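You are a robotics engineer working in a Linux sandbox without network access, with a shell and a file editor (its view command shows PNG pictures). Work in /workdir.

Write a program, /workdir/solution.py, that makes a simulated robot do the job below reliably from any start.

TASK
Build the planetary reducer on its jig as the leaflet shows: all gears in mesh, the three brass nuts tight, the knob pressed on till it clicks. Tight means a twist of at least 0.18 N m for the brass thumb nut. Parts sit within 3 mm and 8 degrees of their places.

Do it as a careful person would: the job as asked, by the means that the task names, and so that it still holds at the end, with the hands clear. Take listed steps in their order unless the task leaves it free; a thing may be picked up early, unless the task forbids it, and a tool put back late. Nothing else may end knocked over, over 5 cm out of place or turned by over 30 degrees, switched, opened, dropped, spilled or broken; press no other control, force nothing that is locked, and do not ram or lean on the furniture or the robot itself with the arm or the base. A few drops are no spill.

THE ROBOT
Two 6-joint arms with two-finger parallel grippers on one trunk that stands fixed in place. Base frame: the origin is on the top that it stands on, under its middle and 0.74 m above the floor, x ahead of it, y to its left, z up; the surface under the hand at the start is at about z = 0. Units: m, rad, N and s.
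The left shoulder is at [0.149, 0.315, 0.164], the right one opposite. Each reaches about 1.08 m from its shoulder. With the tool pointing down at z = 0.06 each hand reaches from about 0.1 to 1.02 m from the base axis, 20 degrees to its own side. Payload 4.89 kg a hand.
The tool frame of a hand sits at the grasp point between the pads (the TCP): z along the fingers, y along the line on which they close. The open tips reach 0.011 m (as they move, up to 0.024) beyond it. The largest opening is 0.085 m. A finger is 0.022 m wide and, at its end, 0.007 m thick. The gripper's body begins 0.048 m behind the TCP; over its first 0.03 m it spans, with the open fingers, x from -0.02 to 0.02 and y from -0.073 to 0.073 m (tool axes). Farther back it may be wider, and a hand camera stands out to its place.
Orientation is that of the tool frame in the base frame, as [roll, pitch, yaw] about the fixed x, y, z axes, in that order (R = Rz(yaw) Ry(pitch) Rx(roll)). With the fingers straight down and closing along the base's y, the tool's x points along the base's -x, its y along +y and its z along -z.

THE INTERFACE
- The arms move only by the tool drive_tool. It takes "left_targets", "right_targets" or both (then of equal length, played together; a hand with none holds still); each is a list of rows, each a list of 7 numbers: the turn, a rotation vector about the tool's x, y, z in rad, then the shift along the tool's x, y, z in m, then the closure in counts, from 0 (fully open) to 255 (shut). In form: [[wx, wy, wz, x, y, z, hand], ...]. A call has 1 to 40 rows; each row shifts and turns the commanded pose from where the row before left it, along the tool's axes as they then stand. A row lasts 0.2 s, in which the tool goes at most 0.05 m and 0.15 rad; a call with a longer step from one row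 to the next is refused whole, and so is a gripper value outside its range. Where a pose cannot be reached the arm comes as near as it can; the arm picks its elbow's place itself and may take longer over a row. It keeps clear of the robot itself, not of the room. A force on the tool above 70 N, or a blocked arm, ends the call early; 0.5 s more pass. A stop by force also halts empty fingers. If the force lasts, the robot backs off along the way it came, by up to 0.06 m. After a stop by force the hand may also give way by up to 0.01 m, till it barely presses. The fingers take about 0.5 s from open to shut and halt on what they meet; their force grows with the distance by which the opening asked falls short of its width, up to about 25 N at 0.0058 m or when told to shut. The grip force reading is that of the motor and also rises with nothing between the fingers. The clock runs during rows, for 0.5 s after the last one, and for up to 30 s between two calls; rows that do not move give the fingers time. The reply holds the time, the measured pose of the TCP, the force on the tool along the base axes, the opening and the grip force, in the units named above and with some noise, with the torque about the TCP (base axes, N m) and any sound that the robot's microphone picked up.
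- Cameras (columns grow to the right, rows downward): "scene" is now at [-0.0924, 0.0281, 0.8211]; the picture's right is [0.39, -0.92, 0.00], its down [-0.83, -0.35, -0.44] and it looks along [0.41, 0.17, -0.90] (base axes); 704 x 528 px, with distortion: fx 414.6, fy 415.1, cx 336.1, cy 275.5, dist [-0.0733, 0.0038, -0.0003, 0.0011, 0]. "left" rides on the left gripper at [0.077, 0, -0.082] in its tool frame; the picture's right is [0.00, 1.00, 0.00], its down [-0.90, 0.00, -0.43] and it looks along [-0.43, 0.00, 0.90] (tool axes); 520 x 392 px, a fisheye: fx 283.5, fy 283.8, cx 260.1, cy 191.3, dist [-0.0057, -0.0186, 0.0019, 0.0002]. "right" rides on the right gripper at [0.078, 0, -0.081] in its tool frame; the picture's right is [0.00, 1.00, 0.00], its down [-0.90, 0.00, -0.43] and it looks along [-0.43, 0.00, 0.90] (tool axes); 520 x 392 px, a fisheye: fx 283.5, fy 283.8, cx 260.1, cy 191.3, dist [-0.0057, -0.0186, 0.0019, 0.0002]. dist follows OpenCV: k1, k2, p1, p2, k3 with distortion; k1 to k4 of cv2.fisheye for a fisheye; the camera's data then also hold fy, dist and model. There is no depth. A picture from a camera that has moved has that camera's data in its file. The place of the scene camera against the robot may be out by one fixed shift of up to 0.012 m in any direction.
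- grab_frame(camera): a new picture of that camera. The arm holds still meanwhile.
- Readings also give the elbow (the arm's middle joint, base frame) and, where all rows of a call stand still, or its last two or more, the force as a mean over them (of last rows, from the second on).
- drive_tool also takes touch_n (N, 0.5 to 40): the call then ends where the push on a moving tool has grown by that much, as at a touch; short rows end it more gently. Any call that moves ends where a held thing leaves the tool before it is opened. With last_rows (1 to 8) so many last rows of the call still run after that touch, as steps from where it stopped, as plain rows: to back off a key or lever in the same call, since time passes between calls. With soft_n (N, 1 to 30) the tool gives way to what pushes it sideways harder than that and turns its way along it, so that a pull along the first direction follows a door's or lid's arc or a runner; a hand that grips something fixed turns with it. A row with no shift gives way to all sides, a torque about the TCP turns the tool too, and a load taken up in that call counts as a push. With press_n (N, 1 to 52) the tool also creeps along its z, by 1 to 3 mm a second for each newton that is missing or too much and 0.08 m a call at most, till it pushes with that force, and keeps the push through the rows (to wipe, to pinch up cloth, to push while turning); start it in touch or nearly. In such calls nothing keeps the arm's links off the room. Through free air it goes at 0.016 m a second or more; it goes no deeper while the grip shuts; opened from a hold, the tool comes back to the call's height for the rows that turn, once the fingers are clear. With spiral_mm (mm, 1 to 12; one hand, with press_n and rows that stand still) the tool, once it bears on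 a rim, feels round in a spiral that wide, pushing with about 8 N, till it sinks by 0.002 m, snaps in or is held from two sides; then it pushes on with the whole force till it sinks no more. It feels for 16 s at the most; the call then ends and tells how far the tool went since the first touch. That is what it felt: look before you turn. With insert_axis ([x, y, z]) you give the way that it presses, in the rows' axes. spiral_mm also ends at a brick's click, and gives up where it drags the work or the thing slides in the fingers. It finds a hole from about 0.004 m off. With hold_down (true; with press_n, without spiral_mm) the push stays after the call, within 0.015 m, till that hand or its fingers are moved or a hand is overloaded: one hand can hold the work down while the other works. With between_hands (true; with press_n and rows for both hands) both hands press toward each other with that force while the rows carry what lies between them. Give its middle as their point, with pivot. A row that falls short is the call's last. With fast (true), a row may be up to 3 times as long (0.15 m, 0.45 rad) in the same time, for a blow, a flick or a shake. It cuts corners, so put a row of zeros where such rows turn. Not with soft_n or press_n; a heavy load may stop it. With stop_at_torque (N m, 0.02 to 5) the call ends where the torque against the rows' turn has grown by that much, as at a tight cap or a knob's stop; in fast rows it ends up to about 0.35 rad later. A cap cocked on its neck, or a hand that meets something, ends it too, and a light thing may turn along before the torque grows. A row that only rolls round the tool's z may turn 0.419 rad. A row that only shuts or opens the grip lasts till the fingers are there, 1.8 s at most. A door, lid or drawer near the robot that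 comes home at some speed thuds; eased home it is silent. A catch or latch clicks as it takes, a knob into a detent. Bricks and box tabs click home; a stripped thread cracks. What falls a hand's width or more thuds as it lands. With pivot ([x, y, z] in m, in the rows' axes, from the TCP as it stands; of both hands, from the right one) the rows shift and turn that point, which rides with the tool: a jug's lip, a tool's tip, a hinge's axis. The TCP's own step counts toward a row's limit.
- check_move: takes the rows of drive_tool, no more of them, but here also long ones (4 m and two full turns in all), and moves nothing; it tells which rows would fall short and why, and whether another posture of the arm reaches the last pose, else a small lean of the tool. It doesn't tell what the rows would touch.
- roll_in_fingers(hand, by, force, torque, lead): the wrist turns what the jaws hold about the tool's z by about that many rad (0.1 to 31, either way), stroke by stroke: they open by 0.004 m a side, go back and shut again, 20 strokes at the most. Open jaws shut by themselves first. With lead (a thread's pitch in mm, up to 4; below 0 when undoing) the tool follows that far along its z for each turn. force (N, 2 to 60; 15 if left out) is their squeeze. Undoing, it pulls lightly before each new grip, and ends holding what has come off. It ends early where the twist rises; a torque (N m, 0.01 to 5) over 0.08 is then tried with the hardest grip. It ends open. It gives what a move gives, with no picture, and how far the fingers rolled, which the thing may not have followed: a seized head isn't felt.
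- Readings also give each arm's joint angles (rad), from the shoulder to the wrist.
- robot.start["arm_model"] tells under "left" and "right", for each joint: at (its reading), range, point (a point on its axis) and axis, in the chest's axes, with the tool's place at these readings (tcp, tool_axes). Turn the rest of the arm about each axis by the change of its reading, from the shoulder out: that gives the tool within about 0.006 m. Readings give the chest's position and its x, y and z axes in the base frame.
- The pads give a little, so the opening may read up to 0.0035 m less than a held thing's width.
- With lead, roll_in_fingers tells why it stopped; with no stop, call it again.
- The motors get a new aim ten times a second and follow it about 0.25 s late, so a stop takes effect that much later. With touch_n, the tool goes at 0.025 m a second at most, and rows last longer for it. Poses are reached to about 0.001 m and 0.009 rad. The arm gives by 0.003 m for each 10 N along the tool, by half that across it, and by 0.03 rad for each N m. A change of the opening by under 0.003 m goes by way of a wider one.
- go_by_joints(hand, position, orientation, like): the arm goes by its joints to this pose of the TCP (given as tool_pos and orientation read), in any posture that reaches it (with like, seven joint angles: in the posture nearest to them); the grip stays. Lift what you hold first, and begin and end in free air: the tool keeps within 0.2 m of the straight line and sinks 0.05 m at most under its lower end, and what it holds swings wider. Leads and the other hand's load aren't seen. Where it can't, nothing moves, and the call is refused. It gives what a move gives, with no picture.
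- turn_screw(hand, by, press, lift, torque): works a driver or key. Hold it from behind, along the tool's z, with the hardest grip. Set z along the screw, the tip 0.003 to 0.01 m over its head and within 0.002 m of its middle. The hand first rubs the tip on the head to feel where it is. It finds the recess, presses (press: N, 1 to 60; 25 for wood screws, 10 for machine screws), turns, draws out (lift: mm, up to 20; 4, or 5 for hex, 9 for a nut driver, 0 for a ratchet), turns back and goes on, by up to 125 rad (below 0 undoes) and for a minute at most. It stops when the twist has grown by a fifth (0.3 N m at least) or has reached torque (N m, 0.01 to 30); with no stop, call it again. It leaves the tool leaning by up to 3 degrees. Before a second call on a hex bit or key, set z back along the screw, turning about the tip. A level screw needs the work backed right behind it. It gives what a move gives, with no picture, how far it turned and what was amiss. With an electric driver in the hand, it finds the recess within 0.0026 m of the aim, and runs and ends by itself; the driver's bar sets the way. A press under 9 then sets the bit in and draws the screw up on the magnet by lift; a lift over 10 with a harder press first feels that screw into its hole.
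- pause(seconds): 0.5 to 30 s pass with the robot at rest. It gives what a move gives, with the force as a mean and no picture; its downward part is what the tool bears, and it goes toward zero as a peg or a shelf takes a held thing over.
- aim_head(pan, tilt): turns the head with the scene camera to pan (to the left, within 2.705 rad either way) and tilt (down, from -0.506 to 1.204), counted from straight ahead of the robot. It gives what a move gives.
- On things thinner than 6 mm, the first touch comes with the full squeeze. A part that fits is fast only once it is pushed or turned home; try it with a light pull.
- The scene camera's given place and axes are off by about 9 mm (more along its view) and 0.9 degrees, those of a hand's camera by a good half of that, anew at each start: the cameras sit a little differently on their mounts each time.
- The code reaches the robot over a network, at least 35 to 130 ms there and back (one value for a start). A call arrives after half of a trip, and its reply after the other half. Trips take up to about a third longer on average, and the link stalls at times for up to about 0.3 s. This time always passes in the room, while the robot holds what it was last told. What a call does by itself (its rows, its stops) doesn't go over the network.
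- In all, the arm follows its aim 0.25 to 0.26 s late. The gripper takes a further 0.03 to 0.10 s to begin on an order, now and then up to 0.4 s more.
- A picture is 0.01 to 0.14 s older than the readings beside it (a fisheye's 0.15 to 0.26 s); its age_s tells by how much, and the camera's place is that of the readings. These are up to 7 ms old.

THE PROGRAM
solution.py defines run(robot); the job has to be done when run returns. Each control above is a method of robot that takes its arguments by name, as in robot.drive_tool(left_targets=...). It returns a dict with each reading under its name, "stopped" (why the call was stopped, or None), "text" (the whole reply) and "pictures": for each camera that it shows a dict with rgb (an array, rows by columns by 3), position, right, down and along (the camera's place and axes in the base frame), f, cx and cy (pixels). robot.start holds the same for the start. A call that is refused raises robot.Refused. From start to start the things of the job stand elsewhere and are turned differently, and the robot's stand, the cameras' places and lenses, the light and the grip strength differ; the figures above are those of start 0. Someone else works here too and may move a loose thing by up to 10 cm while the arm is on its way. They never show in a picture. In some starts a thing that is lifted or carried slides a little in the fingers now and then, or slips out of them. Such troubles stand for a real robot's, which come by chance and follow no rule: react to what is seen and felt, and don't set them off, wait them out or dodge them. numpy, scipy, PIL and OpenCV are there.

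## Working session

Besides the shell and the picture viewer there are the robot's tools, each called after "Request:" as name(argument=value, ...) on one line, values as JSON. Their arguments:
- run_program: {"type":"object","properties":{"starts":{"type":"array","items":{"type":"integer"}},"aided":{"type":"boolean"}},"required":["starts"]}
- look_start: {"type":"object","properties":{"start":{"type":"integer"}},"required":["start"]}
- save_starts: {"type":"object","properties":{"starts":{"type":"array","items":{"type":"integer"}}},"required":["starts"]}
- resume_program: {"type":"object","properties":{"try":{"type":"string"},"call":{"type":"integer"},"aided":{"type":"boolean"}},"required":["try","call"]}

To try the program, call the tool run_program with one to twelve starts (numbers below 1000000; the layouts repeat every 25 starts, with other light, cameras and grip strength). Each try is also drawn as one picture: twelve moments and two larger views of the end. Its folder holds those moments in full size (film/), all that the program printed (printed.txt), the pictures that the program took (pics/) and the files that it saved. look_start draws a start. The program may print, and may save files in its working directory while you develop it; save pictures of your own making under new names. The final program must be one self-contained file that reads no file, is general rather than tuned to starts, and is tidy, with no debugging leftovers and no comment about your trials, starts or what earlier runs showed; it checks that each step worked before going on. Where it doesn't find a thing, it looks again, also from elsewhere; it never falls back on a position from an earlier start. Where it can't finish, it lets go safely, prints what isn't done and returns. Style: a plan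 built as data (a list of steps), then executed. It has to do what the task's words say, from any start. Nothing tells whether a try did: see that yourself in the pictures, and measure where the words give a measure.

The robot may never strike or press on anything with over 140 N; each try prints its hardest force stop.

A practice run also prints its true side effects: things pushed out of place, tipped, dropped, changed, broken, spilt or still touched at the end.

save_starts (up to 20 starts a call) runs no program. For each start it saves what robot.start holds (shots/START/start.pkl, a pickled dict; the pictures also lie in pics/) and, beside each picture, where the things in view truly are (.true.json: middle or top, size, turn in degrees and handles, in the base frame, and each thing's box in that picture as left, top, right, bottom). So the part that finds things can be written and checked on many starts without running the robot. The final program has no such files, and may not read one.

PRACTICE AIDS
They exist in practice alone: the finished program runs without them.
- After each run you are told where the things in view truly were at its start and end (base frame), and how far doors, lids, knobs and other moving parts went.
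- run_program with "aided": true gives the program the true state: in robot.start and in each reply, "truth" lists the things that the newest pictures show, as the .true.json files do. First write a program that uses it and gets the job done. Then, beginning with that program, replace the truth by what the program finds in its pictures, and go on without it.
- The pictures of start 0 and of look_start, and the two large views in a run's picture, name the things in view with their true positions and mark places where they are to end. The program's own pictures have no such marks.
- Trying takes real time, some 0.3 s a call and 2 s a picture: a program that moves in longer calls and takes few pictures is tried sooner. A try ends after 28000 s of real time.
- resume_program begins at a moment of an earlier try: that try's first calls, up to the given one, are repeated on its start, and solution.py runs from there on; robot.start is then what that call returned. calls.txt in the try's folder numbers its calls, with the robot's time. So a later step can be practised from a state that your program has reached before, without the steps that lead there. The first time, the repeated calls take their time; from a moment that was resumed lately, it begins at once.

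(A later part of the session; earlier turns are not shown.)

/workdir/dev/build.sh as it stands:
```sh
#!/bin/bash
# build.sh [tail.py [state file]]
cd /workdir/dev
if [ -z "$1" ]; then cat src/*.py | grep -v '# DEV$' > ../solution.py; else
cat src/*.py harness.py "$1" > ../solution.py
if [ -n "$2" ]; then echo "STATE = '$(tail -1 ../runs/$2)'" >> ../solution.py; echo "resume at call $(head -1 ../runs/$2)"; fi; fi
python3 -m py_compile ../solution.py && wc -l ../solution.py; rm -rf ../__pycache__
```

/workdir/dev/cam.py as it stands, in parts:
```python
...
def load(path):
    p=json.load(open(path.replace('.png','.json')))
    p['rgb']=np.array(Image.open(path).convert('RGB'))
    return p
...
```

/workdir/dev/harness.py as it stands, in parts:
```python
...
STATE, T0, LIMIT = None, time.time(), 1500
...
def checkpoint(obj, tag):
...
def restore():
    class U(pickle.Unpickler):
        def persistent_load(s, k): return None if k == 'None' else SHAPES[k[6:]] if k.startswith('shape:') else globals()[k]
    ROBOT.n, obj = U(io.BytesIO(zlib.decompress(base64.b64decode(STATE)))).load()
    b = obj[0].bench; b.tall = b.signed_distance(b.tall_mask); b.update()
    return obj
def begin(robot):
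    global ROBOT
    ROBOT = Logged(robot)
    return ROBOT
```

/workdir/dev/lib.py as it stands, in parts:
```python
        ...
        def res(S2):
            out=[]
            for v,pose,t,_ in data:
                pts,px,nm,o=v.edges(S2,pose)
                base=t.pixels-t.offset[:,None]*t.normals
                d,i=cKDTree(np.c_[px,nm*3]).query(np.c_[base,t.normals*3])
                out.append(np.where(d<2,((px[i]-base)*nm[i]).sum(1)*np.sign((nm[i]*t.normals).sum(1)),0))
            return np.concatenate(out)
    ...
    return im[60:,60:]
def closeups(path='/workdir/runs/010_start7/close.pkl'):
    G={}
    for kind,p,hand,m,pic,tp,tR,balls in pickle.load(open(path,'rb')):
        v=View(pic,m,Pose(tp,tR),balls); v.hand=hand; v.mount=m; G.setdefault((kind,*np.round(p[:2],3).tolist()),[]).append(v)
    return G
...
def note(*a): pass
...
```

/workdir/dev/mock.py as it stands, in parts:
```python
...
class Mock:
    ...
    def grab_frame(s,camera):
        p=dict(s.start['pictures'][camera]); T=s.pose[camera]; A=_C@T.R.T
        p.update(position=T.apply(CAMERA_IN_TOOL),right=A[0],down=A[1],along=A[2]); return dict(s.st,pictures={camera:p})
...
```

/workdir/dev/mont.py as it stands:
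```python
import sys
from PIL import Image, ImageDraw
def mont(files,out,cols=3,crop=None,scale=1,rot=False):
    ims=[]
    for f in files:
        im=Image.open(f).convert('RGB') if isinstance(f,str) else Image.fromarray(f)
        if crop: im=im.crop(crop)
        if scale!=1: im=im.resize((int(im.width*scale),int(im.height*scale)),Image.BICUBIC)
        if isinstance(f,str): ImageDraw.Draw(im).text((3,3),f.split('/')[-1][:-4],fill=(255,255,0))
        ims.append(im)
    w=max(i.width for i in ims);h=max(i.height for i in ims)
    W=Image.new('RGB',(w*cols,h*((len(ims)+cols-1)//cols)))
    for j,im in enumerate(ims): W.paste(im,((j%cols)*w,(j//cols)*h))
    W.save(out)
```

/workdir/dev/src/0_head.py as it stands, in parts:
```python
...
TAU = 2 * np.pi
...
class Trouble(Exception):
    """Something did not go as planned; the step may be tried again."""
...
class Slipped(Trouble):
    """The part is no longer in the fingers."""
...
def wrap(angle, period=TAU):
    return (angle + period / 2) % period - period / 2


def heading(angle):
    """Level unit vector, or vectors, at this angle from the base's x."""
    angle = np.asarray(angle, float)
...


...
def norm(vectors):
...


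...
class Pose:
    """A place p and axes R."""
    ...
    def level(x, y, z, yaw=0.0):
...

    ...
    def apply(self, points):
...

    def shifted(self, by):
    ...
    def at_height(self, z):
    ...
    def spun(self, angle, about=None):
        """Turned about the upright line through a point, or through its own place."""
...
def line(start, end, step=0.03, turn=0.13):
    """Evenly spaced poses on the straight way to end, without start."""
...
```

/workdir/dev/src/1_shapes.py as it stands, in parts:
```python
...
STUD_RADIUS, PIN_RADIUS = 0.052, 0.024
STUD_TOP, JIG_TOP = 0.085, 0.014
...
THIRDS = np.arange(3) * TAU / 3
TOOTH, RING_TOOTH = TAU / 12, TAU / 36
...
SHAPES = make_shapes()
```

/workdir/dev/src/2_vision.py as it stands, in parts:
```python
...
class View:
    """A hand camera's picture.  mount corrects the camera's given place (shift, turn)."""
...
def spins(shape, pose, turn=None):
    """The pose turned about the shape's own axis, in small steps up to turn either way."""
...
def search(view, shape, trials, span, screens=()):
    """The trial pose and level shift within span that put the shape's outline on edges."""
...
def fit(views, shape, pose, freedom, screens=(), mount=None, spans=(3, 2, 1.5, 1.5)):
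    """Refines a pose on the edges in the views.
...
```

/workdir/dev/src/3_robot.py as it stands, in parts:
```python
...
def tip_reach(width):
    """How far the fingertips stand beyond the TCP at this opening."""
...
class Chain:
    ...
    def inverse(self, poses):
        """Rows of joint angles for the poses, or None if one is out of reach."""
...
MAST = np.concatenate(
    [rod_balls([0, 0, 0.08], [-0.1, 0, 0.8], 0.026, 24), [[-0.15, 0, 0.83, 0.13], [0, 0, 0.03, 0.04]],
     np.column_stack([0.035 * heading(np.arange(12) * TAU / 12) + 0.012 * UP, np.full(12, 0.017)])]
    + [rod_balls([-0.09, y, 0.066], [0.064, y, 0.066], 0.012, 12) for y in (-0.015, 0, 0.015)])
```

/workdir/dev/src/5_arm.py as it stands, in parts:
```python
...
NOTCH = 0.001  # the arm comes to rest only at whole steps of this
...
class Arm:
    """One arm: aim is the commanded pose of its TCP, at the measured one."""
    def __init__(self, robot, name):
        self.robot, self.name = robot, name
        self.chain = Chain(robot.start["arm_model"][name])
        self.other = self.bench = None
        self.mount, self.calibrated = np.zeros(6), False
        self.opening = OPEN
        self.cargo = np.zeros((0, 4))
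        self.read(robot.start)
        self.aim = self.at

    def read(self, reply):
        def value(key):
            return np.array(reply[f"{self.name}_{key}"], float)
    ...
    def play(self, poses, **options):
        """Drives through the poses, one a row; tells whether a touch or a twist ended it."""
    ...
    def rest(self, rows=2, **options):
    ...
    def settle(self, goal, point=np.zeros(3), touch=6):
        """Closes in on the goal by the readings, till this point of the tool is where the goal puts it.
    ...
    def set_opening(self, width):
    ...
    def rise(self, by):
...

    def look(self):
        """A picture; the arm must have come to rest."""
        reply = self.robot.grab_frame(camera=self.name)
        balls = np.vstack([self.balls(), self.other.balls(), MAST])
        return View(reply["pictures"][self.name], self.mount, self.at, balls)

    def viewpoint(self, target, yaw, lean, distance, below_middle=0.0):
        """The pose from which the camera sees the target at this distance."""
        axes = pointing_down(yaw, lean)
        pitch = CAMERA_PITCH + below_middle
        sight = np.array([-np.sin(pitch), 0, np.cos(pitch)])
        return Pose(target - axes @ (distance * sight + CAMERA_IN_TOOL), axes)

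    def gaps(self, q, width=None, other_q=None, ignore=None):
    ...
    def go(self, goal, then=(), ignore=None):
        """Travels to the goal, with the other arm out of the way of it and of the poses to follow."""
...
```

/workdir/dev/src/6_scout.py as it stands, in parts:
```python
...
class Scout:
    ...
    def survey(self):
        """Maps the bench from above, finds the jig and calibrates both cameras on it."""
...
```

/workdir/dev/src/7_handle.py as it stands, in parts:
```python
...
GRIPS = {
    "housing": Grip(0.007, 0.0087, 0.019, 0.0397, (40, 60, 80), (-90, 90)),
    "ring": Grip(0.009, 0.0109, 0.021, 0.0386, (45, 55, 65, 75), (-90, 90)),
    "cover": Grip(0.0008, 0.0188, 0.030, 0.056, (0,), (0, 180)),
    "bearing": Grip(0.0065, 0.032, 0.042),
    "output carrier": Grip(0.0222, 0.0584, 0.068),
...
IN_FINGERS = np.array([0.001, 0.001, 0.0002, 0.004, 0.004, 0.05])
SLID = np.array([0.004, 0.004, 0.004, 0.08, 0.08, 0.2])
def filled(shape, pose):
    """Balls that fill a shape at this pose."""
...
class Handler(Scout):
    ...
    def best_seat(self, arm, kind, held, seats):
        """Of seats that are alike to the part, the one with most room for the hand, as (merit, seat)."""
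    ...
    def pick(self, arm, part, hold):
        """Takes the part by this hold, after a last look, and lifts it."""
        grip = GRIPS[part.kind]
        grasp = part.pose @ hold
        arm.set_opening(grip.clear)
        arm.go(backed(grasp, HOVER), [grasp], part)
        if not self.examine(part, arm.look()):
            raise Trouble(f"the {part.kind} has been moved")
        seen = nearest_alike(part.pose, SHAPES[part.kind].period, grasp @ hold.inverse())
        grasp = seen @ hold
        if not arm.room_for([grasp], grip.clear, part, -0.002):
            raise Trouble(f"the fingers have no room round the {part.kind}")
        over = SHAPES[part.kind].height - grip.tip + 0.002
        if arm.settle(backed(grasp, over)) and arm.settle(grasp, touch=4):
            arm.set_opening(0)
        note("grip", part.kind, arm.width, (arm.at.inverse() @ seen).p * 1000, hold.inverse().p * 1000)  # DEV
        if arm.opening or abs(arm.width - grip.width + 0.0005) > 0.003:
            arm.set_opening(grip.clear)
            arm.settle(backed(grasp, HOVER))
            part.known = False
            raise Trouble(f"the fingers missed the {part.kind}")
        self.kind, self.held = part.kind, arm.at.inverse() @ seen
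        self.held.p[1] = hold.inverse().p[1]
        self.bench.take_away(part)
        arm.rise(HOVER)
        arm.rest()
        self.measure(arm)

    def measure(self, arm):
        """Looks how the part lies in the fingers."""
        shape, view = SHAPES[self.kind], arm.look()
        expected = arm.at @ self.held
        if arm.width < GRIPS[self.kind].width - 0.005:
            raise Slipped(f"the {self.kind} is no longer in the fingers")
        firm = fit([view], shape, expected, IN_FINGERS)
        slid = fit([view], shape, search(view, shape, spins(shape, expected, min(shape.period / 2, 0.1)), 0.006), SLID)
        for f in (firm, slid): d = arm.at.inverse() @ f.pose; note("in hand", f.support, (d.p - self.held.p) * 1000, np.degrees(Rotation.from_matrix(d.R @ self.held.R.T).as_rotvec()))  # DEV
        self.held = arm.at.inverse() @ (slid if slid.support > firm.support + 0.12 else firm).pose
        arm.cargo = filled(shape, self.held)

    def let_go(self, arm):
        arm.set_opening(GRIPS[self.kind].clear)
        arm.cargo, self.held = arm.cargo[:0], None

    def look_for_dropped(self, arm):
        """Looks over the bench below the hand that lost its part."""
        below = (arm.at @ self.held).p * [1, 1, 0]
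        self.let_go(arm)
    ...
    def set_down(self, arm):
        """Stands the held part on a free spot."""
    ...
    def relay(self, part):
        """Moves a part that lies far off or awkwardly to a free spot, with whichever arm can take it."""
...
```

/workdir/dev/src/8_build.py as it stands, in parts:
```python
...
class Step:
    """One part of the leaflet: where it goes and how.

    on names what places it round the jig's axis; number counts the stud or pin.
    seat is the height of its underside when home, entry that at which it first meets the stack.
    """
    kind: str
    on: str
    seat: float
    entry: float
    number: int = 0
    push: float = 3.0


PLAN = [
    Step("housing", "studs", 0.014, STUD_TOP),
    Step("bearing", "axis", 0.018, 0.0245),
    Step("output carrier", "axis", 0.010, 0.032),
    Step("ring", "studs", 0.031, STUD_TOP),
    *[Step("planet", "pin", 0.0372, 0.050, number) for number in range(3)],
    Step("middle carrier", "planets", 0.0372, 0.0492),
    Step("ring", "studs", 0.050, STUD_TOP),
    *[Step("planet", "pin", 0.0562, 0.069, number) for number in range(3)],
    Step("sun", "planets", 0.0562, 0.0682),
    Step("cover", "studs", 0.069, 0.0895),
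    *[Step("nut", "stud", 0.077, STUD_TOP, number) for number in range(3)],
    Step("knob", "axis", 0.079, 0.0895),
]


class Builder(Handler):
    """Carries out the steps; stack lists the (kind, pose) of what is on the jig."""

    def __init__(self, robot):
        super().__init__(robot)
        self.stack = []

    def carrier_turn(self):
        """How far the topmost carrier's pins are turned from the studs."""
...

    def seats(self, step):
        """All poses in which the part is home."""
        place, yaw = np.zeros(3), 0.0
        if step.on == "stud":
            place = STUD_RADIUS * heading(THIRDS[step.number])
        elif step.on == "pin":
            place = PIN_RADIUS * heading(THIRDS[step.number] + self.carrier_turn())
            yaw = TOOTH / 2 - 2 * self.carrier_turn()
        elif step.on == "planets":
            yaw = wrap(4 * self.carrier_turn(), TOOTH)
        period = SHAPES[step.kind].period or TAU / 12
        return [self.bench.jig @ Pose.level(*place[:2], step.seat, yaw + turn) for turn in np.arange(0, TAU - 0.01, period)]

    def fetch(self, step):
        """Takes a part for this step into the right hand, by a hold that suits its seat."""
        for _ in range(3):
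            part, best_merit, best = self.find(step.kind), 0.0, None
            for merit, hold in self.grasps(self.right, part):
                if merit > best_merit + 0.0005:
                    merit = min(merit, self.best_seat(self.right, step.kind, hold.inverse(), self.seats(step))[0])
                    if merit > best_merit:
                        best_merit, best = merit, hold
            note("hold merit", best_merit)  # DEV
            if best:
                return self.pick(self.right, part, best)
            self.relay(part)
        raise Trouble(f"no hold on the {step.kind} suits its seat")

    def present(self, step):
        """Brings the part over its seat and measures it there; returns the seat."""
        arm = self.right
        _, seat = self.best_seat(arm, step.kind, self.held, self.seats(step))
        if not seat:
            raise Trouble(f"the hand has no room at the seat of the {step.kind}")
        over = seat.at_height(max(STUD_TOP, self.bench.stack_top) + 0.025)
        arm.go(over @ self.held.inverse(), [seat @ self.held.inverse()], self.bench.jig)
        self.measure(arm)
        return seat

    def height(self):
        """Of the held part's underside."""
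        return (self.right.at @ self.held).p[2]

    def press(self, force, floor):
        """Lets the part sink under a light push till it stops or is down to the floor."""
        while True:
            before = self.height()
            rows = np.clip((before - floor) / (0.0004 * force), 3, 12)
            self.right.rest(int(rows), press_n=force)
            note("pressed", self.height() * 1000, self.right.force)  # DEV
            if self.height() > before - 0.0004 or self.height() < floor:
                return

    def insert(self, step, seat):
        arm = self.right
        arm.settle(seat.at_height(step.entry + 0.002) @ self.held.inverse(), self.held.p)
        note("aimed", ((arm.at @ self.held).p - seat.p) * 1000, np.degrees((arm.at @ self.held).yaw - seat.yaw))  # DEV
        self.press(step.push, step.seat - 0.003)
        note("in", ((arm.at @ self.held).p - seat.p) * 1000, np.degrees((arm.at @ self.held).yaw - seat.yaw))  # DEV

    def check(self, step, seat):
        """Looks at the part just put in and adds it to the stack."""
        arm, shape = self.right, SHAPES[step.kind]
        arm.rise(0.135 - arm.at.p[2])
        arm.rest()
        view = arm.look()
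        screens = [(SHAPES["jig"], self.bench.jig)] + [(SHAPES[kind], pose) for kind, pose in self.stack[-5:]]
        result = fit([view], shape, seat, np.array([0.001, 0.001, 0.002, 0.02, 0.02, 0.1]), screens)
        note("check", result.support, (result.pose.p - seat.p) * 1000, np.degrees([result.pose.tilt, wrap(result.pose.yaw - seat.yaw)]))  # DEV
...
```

View /workdir/v/a.png

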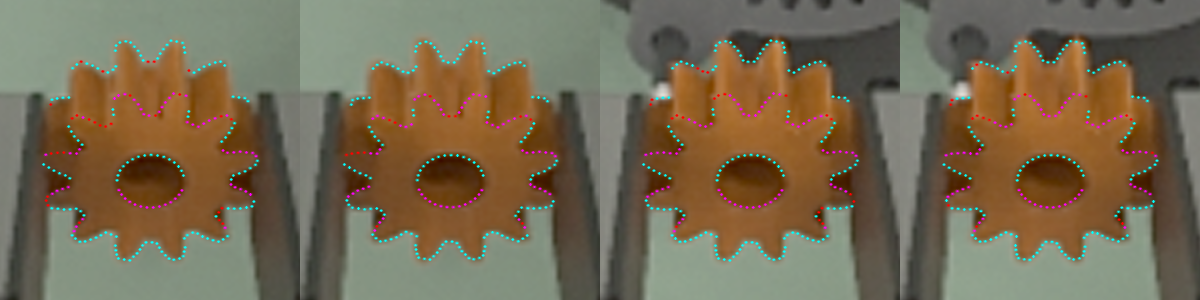

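```bash
cd /workdir/dev
python3 - <<'EOF'
p='src/5_arm.py'; s=open(p).read()
old=s[s.index('    def look(self):'):s.index('    def viewpoint')]
new='''    def look(self):
        """A picture, taken again if the arm had not come to rest."""
        for _ in range(3):
            before, reply = self.at, self.robot.grab_frame(camera=self.name)
            self.read(reply)
            if norm(self.at.p - before.p) < 0.0004:
                break
            note("still moving", (self.at.p - before.p) * 1000)  # DEV
            self.rest()
        balls = np.vstack([self.balls(), self.other.balls(), MAST])
        return View(reply["pictures"][self.name], self.mount, self.at, balls)

'''
s=s.replace(old,new)
open(p,'w').write(s)

p='src/7_handle.py'; s=open(p).read()
old=s[s.index('    def measure(self'):s.index('    def let_go')]
new='''    def measure(self, arm):
        """Looks how the part lies in the fingers; tells whether that is known well enough to put it in.

        One picture gives a large part's distance, but not that of a small one that has slid.
        """
        shape, view = SHAPES[self.kind], arm.look()
        expected = arm.at @ self.held
        if arm.width < GRIPS[self.kind].width - 0.005:
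            raise Slipped(f"the {self.kind} is no longer in the fingers")
        found = search(view, shape, spins(shape, expected, min(shape.period / 2, 0.1)), 0.007)
        firm, loose = fit([view], shape, expected, IN_FINGERS), fit([view], shape, found, SLID)
        moved = fit([view], shape, found, IN_FINGERS)
        for f in (firm, moved, loose): d = arm.at.inverse() @ f.pose; note("in hand", f.support, (d.p - self.held.p) * 1000, np.degrees(Rotation.from_matrix(d.R @ self.held.R.T).as_rotvec()))  # DEV
        slid = loose.support > firm.support + 0.2 or norm(firm.pose.p - expected.p) > 0.0018
        self.held = arm.at.inverse() @ (loose if slid else firm).pose
        arm.cargo = filled(shape, self.held)
        return not slid or shape.radius > 0.025

'''
s=s.replace(old,new)
s=s.replace("        arm.rest()\n        self.measure(arm)\n","        arm.rest()\n        return self.measure(arm)\n")
open(p,'w').write(s)

p='src/8_build.py'; s=open(p).read()
s=s[:s.index("    def present(self")]
s=s.replace('''    push: float = 3.0
''','''    push: float = 3.0
    finish: str = "release"
''')
old=s[s.index("PLAN = ["):s.index("class Builder")]
s=s.replace(old,'''PLAN = [
    Step("housing", "studs", 0.014, STUD_TOP),
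    Step("bearing", "axis", 0.018, 0.0245, push=8),
    Step("output carrier", "axis", 0.0098, 0.0315, push=8),
    Step("ring", "studs", 0.031, STUD_TOP),
    *[Step("planet", "pin", 0.0372, 0.050, number, 6, "push_home") for number in range(3)],
    Step("middle carrier", "planets", 0.0372, 0.0492, push=6),
    Step("ring", "studs", 0.050, STUD_TOP),
    *[Step("planet", "pin", 0.0562, 0.069, number, 6, "push_home") for number in range(3)],
    Step("sun", "planets", 0.0562, 0.0682, push=6),
    Step("cover", "studs", 0.069, 0.0895, push=2),
    *[Step("nut", "stud", 0.077, STUD_TOP, number, 4, "screw_down") for number in range(3)],
    Step("knob", "axis", 0.079, 0.0895, push=6, finish="click_on"),
]
NUDGES = [(1, 0), (0, 1), (-1, 0), (0, -1), (1, -1), (1, 1), (-1, 1), (-1, -1), (0, 0),
          (2, 0), (0, 2), (-2, 0), (0, -2), (0, 0)]
TWISTS = [2, -2, 4, -4, 6, -6, 8, -8, 10, -10, 12, -12, 15, -15]


''')
s=s.replace("                return self.pick(self.right, part, best)\n            self.relay(part)\n","""                if self.pick(self.right, part, best):
                    return
                self.set_down(self.right)
            else:
                self.relay(part)
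""")
old=s[s.index("    def seats(self"):s.index("    def fetch(self")]
s=s.replace(old,'''    def seats(self, step):
        """All poses in which the part is home."""
        middle, yaw = self.bench.jig.p, self.bench.jig.yaw
        if step.on == "stud":
            middle = middle + STUD_RADIUS * heading(yaw + THIRDS[step.number])
        elif step.on != "studs":
            middle = np.mean([pose.p for kind, pose in self.stack if kind in CENTRED][-3:], axis=0)
        if step.on == "pin":
            middle = middle + PIN_RADIUS * heading(yaw + THIRDS[step.number] + self.carrier_turn())
            yaw += TOOTH / 2 - 2 * self.carrier_turn()
        elif step.on == "planets":
            yaw += wrap(4 * self.carrier_turn(), TOOTH)
        period = SHAPES[step.kind].period or TAU / 12
        return [Pose.level(*middle[:2], step.seat, yaw + turn) for turn in np.arange(0, TAU - 0.01, period)]

''')
s=s.replace("NUDGES = [",'CENTRED = ("housing", "bearing", "output carrier", "middle carrier", "sun")\nNUDGES = [')
s+='''    def present(self, step):
        """Brings the part over its seat and measures it there; returns the seat."""
        arm = self.right
        _, seat = self.best_seat(arm, step.kind, self.held, self.seats(step))
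        if not seat:
            raise Trouble(f"the hand has no room at the seat of the {step.kind}")
        over = seat.at_height(max(STUD_TOP, self.bench.stack_top) + 0.02)
        arm.go(over @ self.held.inverse(), [seat @ self.held.inverse()], self.bench.jig)
        if not self.measure(arm):
            raise Trouble(f"the {step.kind} has slid in the fingers")
        return seat

    def height(self):
        """Of the held part's underside."""
        return (self.right.at @ self.held).p[2]

    def sink(self, force, floor):
        """Lets the part sink under a light push till it stops or is down to the floor."""
        while self.height() > floor:
            before = self.height()
            self.right.rest(int(np.clip((before - floor) / (0.0004 * force), 3, 20)), press_n=force)
            note("pressed", self.height() * 1000, self.right.force)  # DEV
            if self.height() > before - 0.0004:
                return

    def feel_for(self, seat, trials, force):
        """Tries small (x, y, twist) offsets from the seat under a light push; returns the one that lets the part on."""
        arm, top = self.right, self.height()
        for x, y, twist in trials:
            trial = seat.shifted([x * NOTCH, y * NOTCH, 0]).spun(np.radians(twist))
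            goal = trial.at_height(self.height()) @ self.held.inverse()
            goal.p[:] = arm.aim.p + np.round((goal.p - arm.aim.p) / NOTCH) * NOTCH * [1, 1, 0]
            arm.play(line(arm.aim, goal, turn=0.06) + [goal] * 2, press_n=force)
            note("felt", x, y, twist, self.height() * 1000, arm.force, arm.torque)  # DEV
            if self.height() < top - 0.001:
                return trial
        return None

    def insert(self, step, seat):
        """Lowers the part till it is as far in as the fingers can take it; returns its seat as felt."""
        arm = self.right
        home = step.seat + {"push_home": 0.0075, "screw_down": 0.0085, "click_on": 0.008}.get(step.finish, 0.0012)
        arm.settle(seat.at_height(step.entry + 0.002) @ self.held.inverse(), self.held.p)
        note("aimed", ((arm.at @ self.held).p - seat.p) * 1000, np.degrees(wrap((arm.at @ self.held).yaw - seat.yaw)))  # DEV
        for _ in range(4):
            self.sink(min(step.push, 3), step.seat - 0.003)
            if self.height() > home and step.push > 3:
                self.sink(step.push, step.seat - 0.003)
            if self.height() < home:
                note("in", ((arm.at @ self.held).p - seat.p) * 1000, np.degrees(wrap((arm.at @ self.held).yaw - seat.yaw)))  # DEV
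                return seat
            if step.on in ("pin", "planets") and self.height() > step.entry - 0.001:
                trials = [(0, 0, twist) for twist in TWISTS]
            else:
                trials = [(x, y, 0) for x, y in NUDGES]
            seat = self.feel_for(seat, trials, min(step.push, 4))
            if not seat:
                break
        raise Trouble(f"the {step.kind} does not go in")

    def release(self, step, seat):
        self.let_go(self.right)

    def push_home(self, step, seat):
        """The fingers cannot follow a planet into the ring: they let it slide on and press it with their tips."""
        arm, top = self.right, step.seat + SHAPES[step.kind].height
        self.let_go(arm)
        arm.rise(0.012)
        arm.set_opening(0)
        inward = (self.bench.jig.p - seat.p) * [1, 1, 0] / PIN_RADIUS
        arm.settle(Pose(seat.p + 0.003 * inward, arm.aim.R).at_height(top + 0.008 + tip_reach(0)))
        arm.rest(8, press_n=5)
        note("planet top", (arm.at.p[2] - tip_reach(0)) * 1000, arm.force)  # DEV
        arm.rise(0.01)
        arm.opening = GRIPS[step.kind].clear

    def screw_down(self, step, seat):
        arm = self.right
        for _ in range(4):
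            arm.read(self.robot.roll_in_fingers(hand="right", by=31, force=15, torque=0.25, lead=1.0))
            arm.aim = arm.at
            note("rolled", self.height() * 1000)  # DEV
            if self.height() < step.seat + 0.001:
                break
        self.let_go(arm)

    def click_on(self, step, seat):
        arm = self.right
        for force in (15, 25, 35, 45):
            arm.rest(5, press_n=force)
            note("knob", force, self.height() * 1000)  # DEV
            if "click" in arm.said:
                break
        self.let_go(arm)

    def check(self, step, seat):
        """Looks at the part just put in and adds it to the stack."""
        arm, shape = self.right, SHAPES[step.kind]
        arm.rise(max(0.135, step.seat + 0.075) - arm.at.p[2])
        arm.rest()
        view = arm.look()
        screens = [(SHAPES["jig"], self.bench.jig)] + [(SHAPES[kind], pose) for kind, pose in self.stack[-5:]]
        result = fit([view], shape, seat, np.array([0.001, 0.001, 0.0002, 0.004, 0.004, 0.1]), screens)
        note("check", result.support, (result.pose.p - seat.p) * 1000, np.degrees([result.pose.tilt, wrap(result.pose.yaw - seat.yaw)]))  # DEV
        pose = Pose.level(*result.pose.p[:2], step.seat, result.pose.yaw)
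        if step.kind == "planet":
            index = max(index for index, (kind, _) in enumerate(self.stack) if "carrier" in kind)
            turn = -wrap(pose.yaw - self.bench.jig.yaw - TOOTH / 2 + 2 * self.carrier_turn(), TOOTH) / 2
            self.stack[index] = self.stack[index][0], self.stack[index][1].spun(turn)
            note("carrier turn", np.degrees(self.carrier_turn()))  # DEV
        self.stack.append((step.kind, pose))
        self.bench.stack_top = max(self.bench.stack_top, step.seat + shape.height)
'''
open(p,'w').write(s)
EOF
cat > t_run.py <<'EOF'
UNTIL = 18
def run(robot):
    robot=begin(robot); seat=None
    if STATE: B,k0,*seat=restore(); seat=seat[0] if seat else None
    else: B=Builder(robot); B.survey(); k0=0
    for k,step in enumerate(PLAN[:UNTIL]):
        if k<k0: continue
        if not seat: checkpoint((B,k),str(k))
        note('STEP',k,step.kind)
        for attempt in range(3):
            try:
                if not seat: B.fetch(step); seat=B.present(step); checkpoint((B,k,seat),f'{k}p')
                seat=B.insert(step,seat); getattr(B,step.finish)(step,seat); break
            except Trouble as e:
                print(k,e); note('TROUBLE',e); seat=None
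                if isinstance(e,Slipped): B.look_for_dropped(B.right)
                elif 'slid' in str(e): B.set_down(B.right)
                elif B.held: B.right.look(); return
        else: return
        B.check(step,seat); seat=None
    checkpoint((B,UNTIL),str(UNTIL))
EOF
./build.sh t_run.py 018_start7/state_4.b64
```

```text
resume at call 134
1684 ../solution.py
```

Request:
resume_program(try="018_start7", call=134)

```text
start 7: the program crashed; ended at 316 s after 2 calls; force stops 0; side effects: none; picture: runs/019_start7/film.png
truly, at the start (base frame, m): bearing housing middle [0.419, 0.248, 0.009], turned 155.0 degrees; ball bearing middle [0.188, 0.145, 0.007], turned -128.0 degrees; output carrier middle [0.109, 0.036, 0.019], turned 161.0 degrees; middle carrier middle [0.358, -0.304, 0.015], turned -1.0 degrees; sun gear middle [0.435, 0.088, 0.017], turned -108.0 degrees; reducer cover middle [0.422, -0.183, 0.004], turned 135.0 degrees; ring gear middle [0.533, 0.439, 0.01], turned -83.0 degrees; planet gear middle [0.388, 0.007, 0.006], turned -36.0 degrees; planet gear middle [0.313, -0.17, 0.006], turned -161.0 degrees; planet gear middle [0.457, 0.008, 0.006], turned 124.0 degrees; ring gear middle [0.282, 0.417, 0.01], turned -108.0 degrees; planet gear middle [0.255, -0.168, 0.006], turned 66.0 degrees; planet gear middle [0.428, -0.293, 0.006], turned 10.0 degrees; planet gear middle [0.246, -0.271, 0.006], turned -4.0 degrees; input knob middle [0.182, -0.062, 0.009], turned -138.0 degrees; brass thumb nut middle [0.297, 0.177, 0.008], turned -95.0 degrees
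truly, at the end (base frame, m): bearing housing middle [0.301, 0.08, 0.023], turned -90.0 degrees; ball bearing middle [0.294, 0.08, 0.025], turned -160.0 degrees; output carrier middle [0.294, 0.081, 0.029], turned 0.0 degrees; middle carrier middle [0.358, -0.304, 0.015], turned -1.0 degrees; sun gear middle [0.435, 0.088, 0.017], turned -108.0 degrees; reducer cover middle [0.422, -0.183, 0.004], turned 135.0 degrees; ring gear middle [0.533, 0.439, 0.01], turned -83.0 degrees; planet gear middle [0.388, 0.007, 0.006], turned -36.0 degrees; planet gear middle [0.313, -0.17, 0.006], turned -161.0 degrees; planet gear middle [0.457, 0.008, 0.006], turned 124.0 degrees; ring gear middle [0.301, 0.08, 0.041], turned -90.0 degrees; planet gear middle [0.255, -0.168, 0.006], turned 66.0 degrees; planet gear middle [0.428, -0.293, 0.006], turned 10.0 degrees; planet gear middle [0.246, -0.271, 0.006], turned -4.0 degrees; input knob middle [0.182, -0.062, 0.009], turned -138.0 degrees; brass thumb nut middle [0.297, 0.177, 0.008], turned -95.0 degrees
Traceback (most recent call last):
  File "solution.py", line 1674, in run
    if not seat: B.fetch(step); seat=B.present(step); checkpoint((B,k,seat),f'{k}p')
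                 ~~~~~~~^^^^^^
  File "solution.py", line 1491, in fetch
    part, best_merit, best = self.find(step.kind), 0.0, None
                             ~~~~~~~~~^^^^^^^^^^^
  File "solution.py", line 1206, in find
    _, view = self.look_at(part.middle, SHAPES[kind].radius, 0.17, yaw=yaw, ignore=part)
              ~~~~~~~~~~~~^^^^^^^^^^^^^^^^^^^^^^^^^^^^^^^^^^^^^^^^^^^^^^^^^^^^^^^^^^^^^^
  File "solution.py", line 1111, in look_at
    view = arm.look_from(pose, sights)
  File "solution.py", line 1057, in look_from
    return self.look()
           ~~~~~~~~~^^
  File "solution.py", line 955, in look
    self.read(reply)
    ~~~~~~~~~^^^^^^^
  File "solution.py", line 875, in read
    self.at = Pose(value("tool_pos"), Rotation.from_euler("xyz", value("orientation")).as_matrix())
                   ~~~~~^^^^^^^^^^^^
  File "solution.py", line 873, in value
    return np.array(reply[f"{self.name}_{key}"], float)
                    ~~~~~^^^^^^^^^^^^^^^^^^^^^^
KeyError: 'right_tool_pos'
```

```bash
cd /workdir/dev; ./lg 019 'STEP 4' 900 | grep -E '#|stopped|roll' | grep -v 'checkpoint\|hold merit\|examine\|in hand\|# grip' | cut -c1-130 | head -120
```

```text
 # STEP 4 planet
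```

```bash
cd /workdir/dev; python3 - <<'EOF'
p='src/5_arm.py'; s=open(p).read()
s=s.replace('''            before, reply = self.at, self.robot.grab_frame(camera=self.name)
            self.read(reply)
            if norm(self.at.p - before.p) < 0.0004:
                break
            note("still moving", (self.at.p - before.p) * 1000)  # DEV
''','''            picture = self.robot.grab_frame(camera=self.name)["pictures"][self.name]
            if norm(picture["position"] - self.at.apply(self.lens)) < 0.0005:
                break
            note("still moving", (picture["position"] - self.at.apply(self.lens)) * 1000)  # DEV
''')
s=s.replace('return View(reply["pictures"][self.name], self.mount','return View(picture, self.mount')
s=s.replace('''        self.aim = self.at

    def read(''','''        self.aim = self.at
        self.lens = self.at.inverse().apply(robot.start["pictures"][name]["position"])

    def read(''')
open(p,'w').write(s)
EOF
cat > /tmp/a.py <<'EOF'
from lib import *
st=pickle.load(open('/workdir/shots/7/start.pkl','rb'))
for h in('left','right'): print(Arm(type('R',(),{'start':st}),h).lens.tolist())
EOF
./py /tmp/a.py > /tmp/lens; cat /tmp/lens
python3 - <<'EOF'
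L=open('/tmp/lens').read().split('\n')
p='t_run.py'; s=open(p).read()
s=s.replace("    for k,step in enumerate","    if not hasattr(B.left,'lens'): B.left.lens=np.array(%s); B.right.lens=np.array(%s)\n    for k,step in enumerate"%(L[0],L[1]))
open(p,'w').write(s)
EOF
./build.sh t_run.py 018_start7/state_4.b64
```

```text
[0.07639978998823271, -0.0005796594562839652, -0.08189967084591177]
[0.07740010493779026, 0.000201955694540068, -0.08069989448268522]
resume at call 134
1685 ../solution.py
```

Request:
resume_program(try="018_start7", call=134)

```text
start 7: the program ran to its end; ended at 550 s after 178 calls; force stops 0; side effects: none; picture: runs/020_start7/film.png
truly, at the start (base frame, m): bearing housing middle [0.419, 0.248, 0.009], turned 155.0 degrees; ball bearing middle [0.188, 0.145, 0.007], turned -128.0 degrees; output carrier middle [0.109, 0.036, 0.019], turned 161.0 degrees; middle carrier middle [0.358, -0.304, 0.015], turned -1.0 degrees; sun gear middle [0.435, 0.088, 0.017], turned -108.0 degrees; reducer cover middle [0.422, -0.183, 0.004], turned 135.0 degrees; ring gear middle [0.533, 0.439, 0.01], turned -83.0 degrees; planet gear middle [0.388, 0.007, 0.006], turned -36.0 degrees; planet gear middle [0.313, -0.17, 0.006], turned -161.0 degrees; planet gear middle [0.457, 0.008, 0.006], turned 124.0 degrees; ring gear middle [0.282, 0.417, 0.01], turned -108.0 degrees; planet gear middle [0.255, -0.168, 0.006], turned 66.0 degrees; planet gear middle [0.428, -0.293, 0.006], turned 10.0 degrees; planet gear middle [0.246, -0.271, 0.006], turned -4.0 degrees; input knob middle [0.182, -0.062, 0.009], turned -138.0 degrees; brass thumb nut middle [0.297, 0.177, 0.008], turned -95.0 degrees
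truly, at the end (base frame, m): bearing housing middle [0.301, 0.08, 0.023], turned -90.0 degrees; output carrier middle [0.294, 0.08, 0.029], turned 0.0 degrees; middle carrier middle [0.294, 0.08, 0.052], turned 1.0 degrees; sun gear middle [0.435, 0.088, 0.017], turned -108.0 degrees; reducer cover middle [0.422, -0.183, 0.004], turned 135.0 degrees; ring gear middle [0.533, 0.439, 0.01], turned -83.0 degrees; planet gear middle [0.282, 0.059, 0.043], turned 180.0 degrees; planet gear middle [0.281, 0.101, 0.043], turned -180.0 degrees; ring gear middle [0.301, 0.08, 0.041], turned -90.0 degrees; planet gear middle [0.255, -0.168, 0.006], turned 66.0 degrees; planet gear middle [0.428, -0.293, 0.006], turned 10.0 degrees; planet gear middle [0.246, -0.271, 0.006], turned -4.0 degrees; input knob middle [0.182, -0.062, 0.009], turned -138.0 degrees; brass thumb nut middle [0.297, 0.177, 0.008], turned -95.0 degrees; brass thumb nut middle [0.18, 0.044, 0.008], turned -95.0 degrees; brass thumb nut middle [0.287, -0.013, 0.008], turned -140.0 degrees
4 the fingers missed the planet
8 the right arm has no clear way to [ 0.315 -0.382  0.673]
8 the right arm has no clear way to [ 0.315 -0.382  0.673]
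8 the right arm has no clear way to [ 0.315 -0.382  0.673]
```

```bash
cd /workdir/dev; ./lg 020 'STEP 4' 900 | grep -E '#|stopped|roll' | grep -v 'checkpoint\|hold merit\|examine\|in hand\|# grip' | cut -c1-130 | head -120
```

```text
 # STEP 4 planet
 # still moving [-0.2252 -0.6424 -0.0858]
 # still moving [-0.2252 -0.6424 -0.0858]
 # still moving [-0.2252 -0.6424 -0.0858]
 # TROUBLE the fingers missed the planet
 # still moving [ 0.2984 -0.3086 -0.2995]
 # still moving [ 0.2984 -0.3086 -0.2995]
 # still moving [ 0.2984 -0.3086 -0.2995]
 # aimed [-0.14 -0.49 14.79] -0.35
 # pressed 42.98 [-0.6 -0.6 3.4]
 # pressed 42.98 [-1.1 -0.5 2.8]
 # in [ 0.05 -0.91 5.78] -0.47
 # planet top 48.71 [ 0.6 -1.8 6.3]
 # check 0.96 [-0.45 -1.02 -0.01] [ 0.0223 -0.351 ]
 # carrier turn 0.14
 # STEP 5 planet
 # still moving [-0.2454 0.5339 -0.0547]
 # still moving [-0.2454 0.5339 -0.0547]
 # still moving [-0.2454 0.5339 -0.0547]
 # aimed [-0.07 -0.17 14.81] -0.35
 # pressed 42.71 [-0.1 -0.8 1.5]
 # pressed 42.71 [ 1.2 -0.7 3.1]
 # in [ 0.06 -0.04 5.51] -0.35
 # planet top 48.71 [-1.6 0.1 5. ]
 # still moving [-0.3067 0.5106 0.0229]
 # still moving [-0.3067 0.4106 0.0229]
 # still moving [-0.3067 0.4106 0.0229]
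 # check 0.97 [ 0.0958 -0.2217 0.0018] [ 0.0148 -0.2041]
 # carrier turn 0.24
 # STEP 6 planet
 # still moving [-0.241 0.8766 -0.0091]
 # still moving [-0.241 0.7766 -0.0091]
 # still moving [-0.241 0.8766 -0.0091]
 # still moving [-0.4158 0.5301 0.1459]
 # still moving [-0.4158 0.5301 0.1459]
 # still moving [-0.4158 0.5301 0.1459]
 # still moving [-0.3158 0.4301 -0.1541]
 # still moving [-0.3158 0.4301 -0.1541]
 # still moving [-0.3158 0.4301 -0.1541]
 # still moving [-0.3538 0.3184 -0.2088]
 # still moving [-0.3538 0.3184 -0.2088]
 # aimed [ 0.37 0.14 14.84] -0.11
 # pressed 42.84 [ 0.3 -0.1 0.7]
 # pressed 42.84 [-0.7 -0.4 2.1]
 # in [0.37 0.34 5.64] -0.11
 # planet top 48.91 [-0.7 -1.1 4.5]
 # check 0.99 [0.2723 0.1887 0.0177] [ 0.0188 -0.1521]
 # carrier turn 0.32
 # STEP 7 middle carrier
 # still moving [-0.0123 0.6669 -0.1995]
 # still moving [ 0.0877 0.6669 -0.1995]
 # still moving [ 0.0877 0.6669 -0.1995]
 # aimed [ 0.08 0.18 13.57] -0.35
 # pressed 36.97 [-0.3 -0.7 0.7]
 # pressed 36.97 [-0.2 -0.5 4.1]
 # in [ 0.4386 0.2579 -0.2283] -0.35
 # still moving [-0.0861 0.5769 -0.032 ]
 # still moving [-0.0861 0.5769 -0.032 ]
 # still moving [-0.0861 0.5769 -0.032 ]
 # check 0.86 [0.2584 0.399 0.0689] [ 0.0523 -0.2166]
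 # STEP 8 ring
 # TROUBLE the right arm has no clear way to [ 0.315 -0.382 0.673]
 # TROUBLE the right arm has no clear way to [ 0.315 -0.382 0.673]
 # TROUBLE the right arm has no clear way to [ 0.315 -0.382 0.673]
```

```bash
cd /workdir/dev; cat > /tmp/a.py <<'EOF'
from lib import *
def go(rows,tag):
    P=np.array([r[0] for r in rows]); T=np.array([r[1] for r in rows]); R=np.array([r[2] for r in rows]); C=np.array([r[3] for r in rows])
    A=np.concatenate([R,np.tile(np.eye(3),(len(R),1,1))],2).reshape(-1,6); y=(P-T).ravel()
    x=np.linalg.lstsq(A+0,y,rcond=1e-2)[0]; res=(y-A@x).reshape(-1,3)*1000
    x3=np.linalg.lstsq(A[:,:3],y,rcond=None)[0]; r3=(y-A[:,:3]@x3).reshape(-1,3)*1000
    rv=Rotation.from_matrix(np.swapaxes(R,1,2)@C); m=rv.mean(); d=np.degrees((m.inv()*rv).as_rotvec())
    print(tag,len(rows),'lens only sd',r3.std(0).round(2),'| lens+bias',(x[3:]*1000).round(2),'sd',res.std(0).round(2),'| rot sd',d.std(0).round(2))
    return r3,d
rows=[(np.array(pic['position']),tp,tR,np.array([pic['right'],pic['down'],pic['along']]).T) for kind,p,hand,m,pic,tp,tR,balls in pickle.load(open('/workdir/runs/010_start7/close.pkl','rb')) if hand=='right']
r3,d=go(rows,'010')
for i in range(0,12): print(np.round(rows[i][1],3),np.round(r3[i],2),np.round(rows[i][2].T@r3[i],2),np.round(d[i],2))
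EOF
./py /tmp/a.py; ./lg 020 'STEP 7' 900 | grep -A14 'in hand' | grep -v pressed | head -14 | cut -c1-150; ./lg 020 'STEP 8' 20 | cut -c1-170
```

```text
010 60 lens only sd [0.2  0.23 0.16] | lens+bias [-0.57  0.   -0.97] sd [0.15 0.13 0.16] | rot sd [0.05 0.04 0.05]
[ 0.37  -0.3    0.089] [-0.53  0.21 -0.31] [0.45 0.36 0.31] [ 0.08 -0.04 -0.02]
[ 0.351 -0.292  0.09 ] [-0.83  0.5   0.14] [-0.8   0.55 -0.14] [-0.02  0.1  -0.05]
[ 0.358 -0.288  0.098] [-0.68 -0.06 -0.05] [-0.06 -0.68  0.07] [-0.04 -0.04 -0.05]
[ 0.32  -0.246  0.103] [-0.85  0.4  -0.18] [ 0.74 -0.5  -0.34] [-0.05  0.03 -0.04]
[ 0.441 -0.288  0.076] [-0.33  0.14 -0.06] [0.27 0.23 0.06] [ 0.04 -0.07  0.04]
[ 0.42  -0.277  0.076] [-0.61  0.38 -0.11] [-0.6   0.39  0.11] [0.04 0.02 0.02]
[ 0.426 -0.28   0.085] [-0.42 -0.25 -0.24] [-0.18 -0.42  0.31] [-0.04 -0.04 -0.02]
[ 0.39  -0.349  0.091] [-0.81 -0.22 -0.04] [ 0.52  0.56 -0.35] [ 0.12 -0.05  0.03]
[ 0.39  -0.238  0.093] [-0.49  0.49  0.1 ] [ 0.48 -0.15 -0.48] [ 0.03  0.   -0.02]
[ 0.435 -0.174  0.088] [-0.34  0.09 -0.06] [0.3  0.19 0.06] [ 0.1  -0.02  0.04]
[ 0.422 -0.167  0.088] [-0.67  0.29 -0.01] [-0.54  0.49  0.01] [-0.05  0.05  0.08]
[ 0.428 -0.155  0.096] [-0.67 -0.07 -0.35] [ 0.02 -0.67  0.36] [-0.05 -0.06 -0.03]
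 # in hand 0.82 [-0.3319 0.8052 -0.1489] [-0.2737 -0.1323 0.1604]
 # in hand 0.83 [-0.3394 0.8169 -0.1429] [-0.2923 -0.1385 0.1548]
 # in hand 0.87 [-0.27 1.13 -0.3 ] [-1.36 -0.18 0.01]
289 t512.6 {21} p[294.8 80.5 136.9] o[-0.1 -119.4] F[-0.27 0.45 -0.56] T[0.02 0.01 -0.02] w0.0586 
 # in hand 0.85 [ 0.1275 -0.0123 -0.127 ] [-0.3133 -0.0038 -0.1719]
 # in hand 0.85 [ 0.1275 -0.0123 -0.127 ] [-0.3133 -0.0038 -0.1719]
 # in hand 0.87 [ 0.6893 0.3099 -0.7086] [-1.35 0.51 -0.26]
 # checkpoint 7p real 257
291 t516.4 {15 t6 S} p[293.1 79.9 83.7] o[-0.1 -119.4] F[0.1 -0.3 -1.5] T[0.02 0.01 -0.02] w0.0586 
 # aimed [ 0.08 0.18 13.57] -0.35
292 t519.5 {13 P3} p[293.4 80.2 69.9] o[-0.1 -119.4] F[0.07 0.07 -0.41] T[0.01 -0.02 0.0] w0.0586 
293 t520.7 {3 P3} p[293.4 80.2 69.9] o[-0.4 -119.4] F[-0.26 -0.02 3.33] T[0.03 -0.01 -0.01] w0.0586 
 # in [ 0.4386 0.2579 -0.2283] -0.35
294 t521.6 {1} p[293.4 80.1 68.6] o[-0.4 -119.4] F[0.13 -0.23 0.9] T[-0.03 0.01 -0.02] w0.0682 
 # STEP 8 ring
303 t533.4 {24} p[525.0 435.8 92.8] o[17.0 -112.8] F[-0.05 0.08 -0.15] T[0.02 0.0 -0.03] w0.0682 
 # examine ring 1. [0.5234 0.4375 0. ] {'ring': 0.9} [0.524 0.437 0. ] [6.94 0. ]
 # hold merit 0.
305 t538.4 {left: 1} p[249.9 246.0 672.3] o[0.1 168.6] F[-0.05 -0.2 -0.14] T[-0.03 -0.04 0.0] w0.0212 
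306 t541.0 {left: 10} p[315.1 382.4 672.1] o[0.1 -157.2] F[-0.43 0.59 0.01] T[0.01 -0.05 0.01] w0.0212 
 # TROUBLE the right arm has no clear way to [ 0.315 -0.382 0.673]
307 t543.5 {9} p[525.1 435.7 92.8] o[17.0 -112.8] F[0.05 0.0 -0.05] T[0.01 0.01 0.0] w0.0682 
 # examine ring 1. [0.524 0.437 0. ] {'ring': 0.92} [0.5239 0.437 0. ] [6.94 0. ]
 # hold merit 0.
309 t545.6 {left: 1} p[315.1 382.3 672.1] o[0.1 -157.2] F[-0.19 -0.52 0.14] T[0.0 0.0 0.0] w0.0212 
 # TROUBLE the right arm has no clear way to [ 0.315 -0.382 0.673]
310 t548.2 {9} p[525.1 435.7 92.8] o[17.0 -112.8] F[0.03 -0.01 -0.13] T[0.02 -0.04 -0.01] w0.0682 
 # examine ring 1. [0.5239 0.437 0. ] {'ring': 0.91} [0.524 0.437 0. ] [6.94 0. ]
 # hold merit 0.
312 t550.4 {left: 1} p[315.1 382.3 672.1] o[0.1 -157.2] F[0.34 0.04 0.06] T[0.0 0.03 0.0] w0.0212 
 # TROUBLE the right arm has no clear way to [ 0.315 -0.382 0.673]
```

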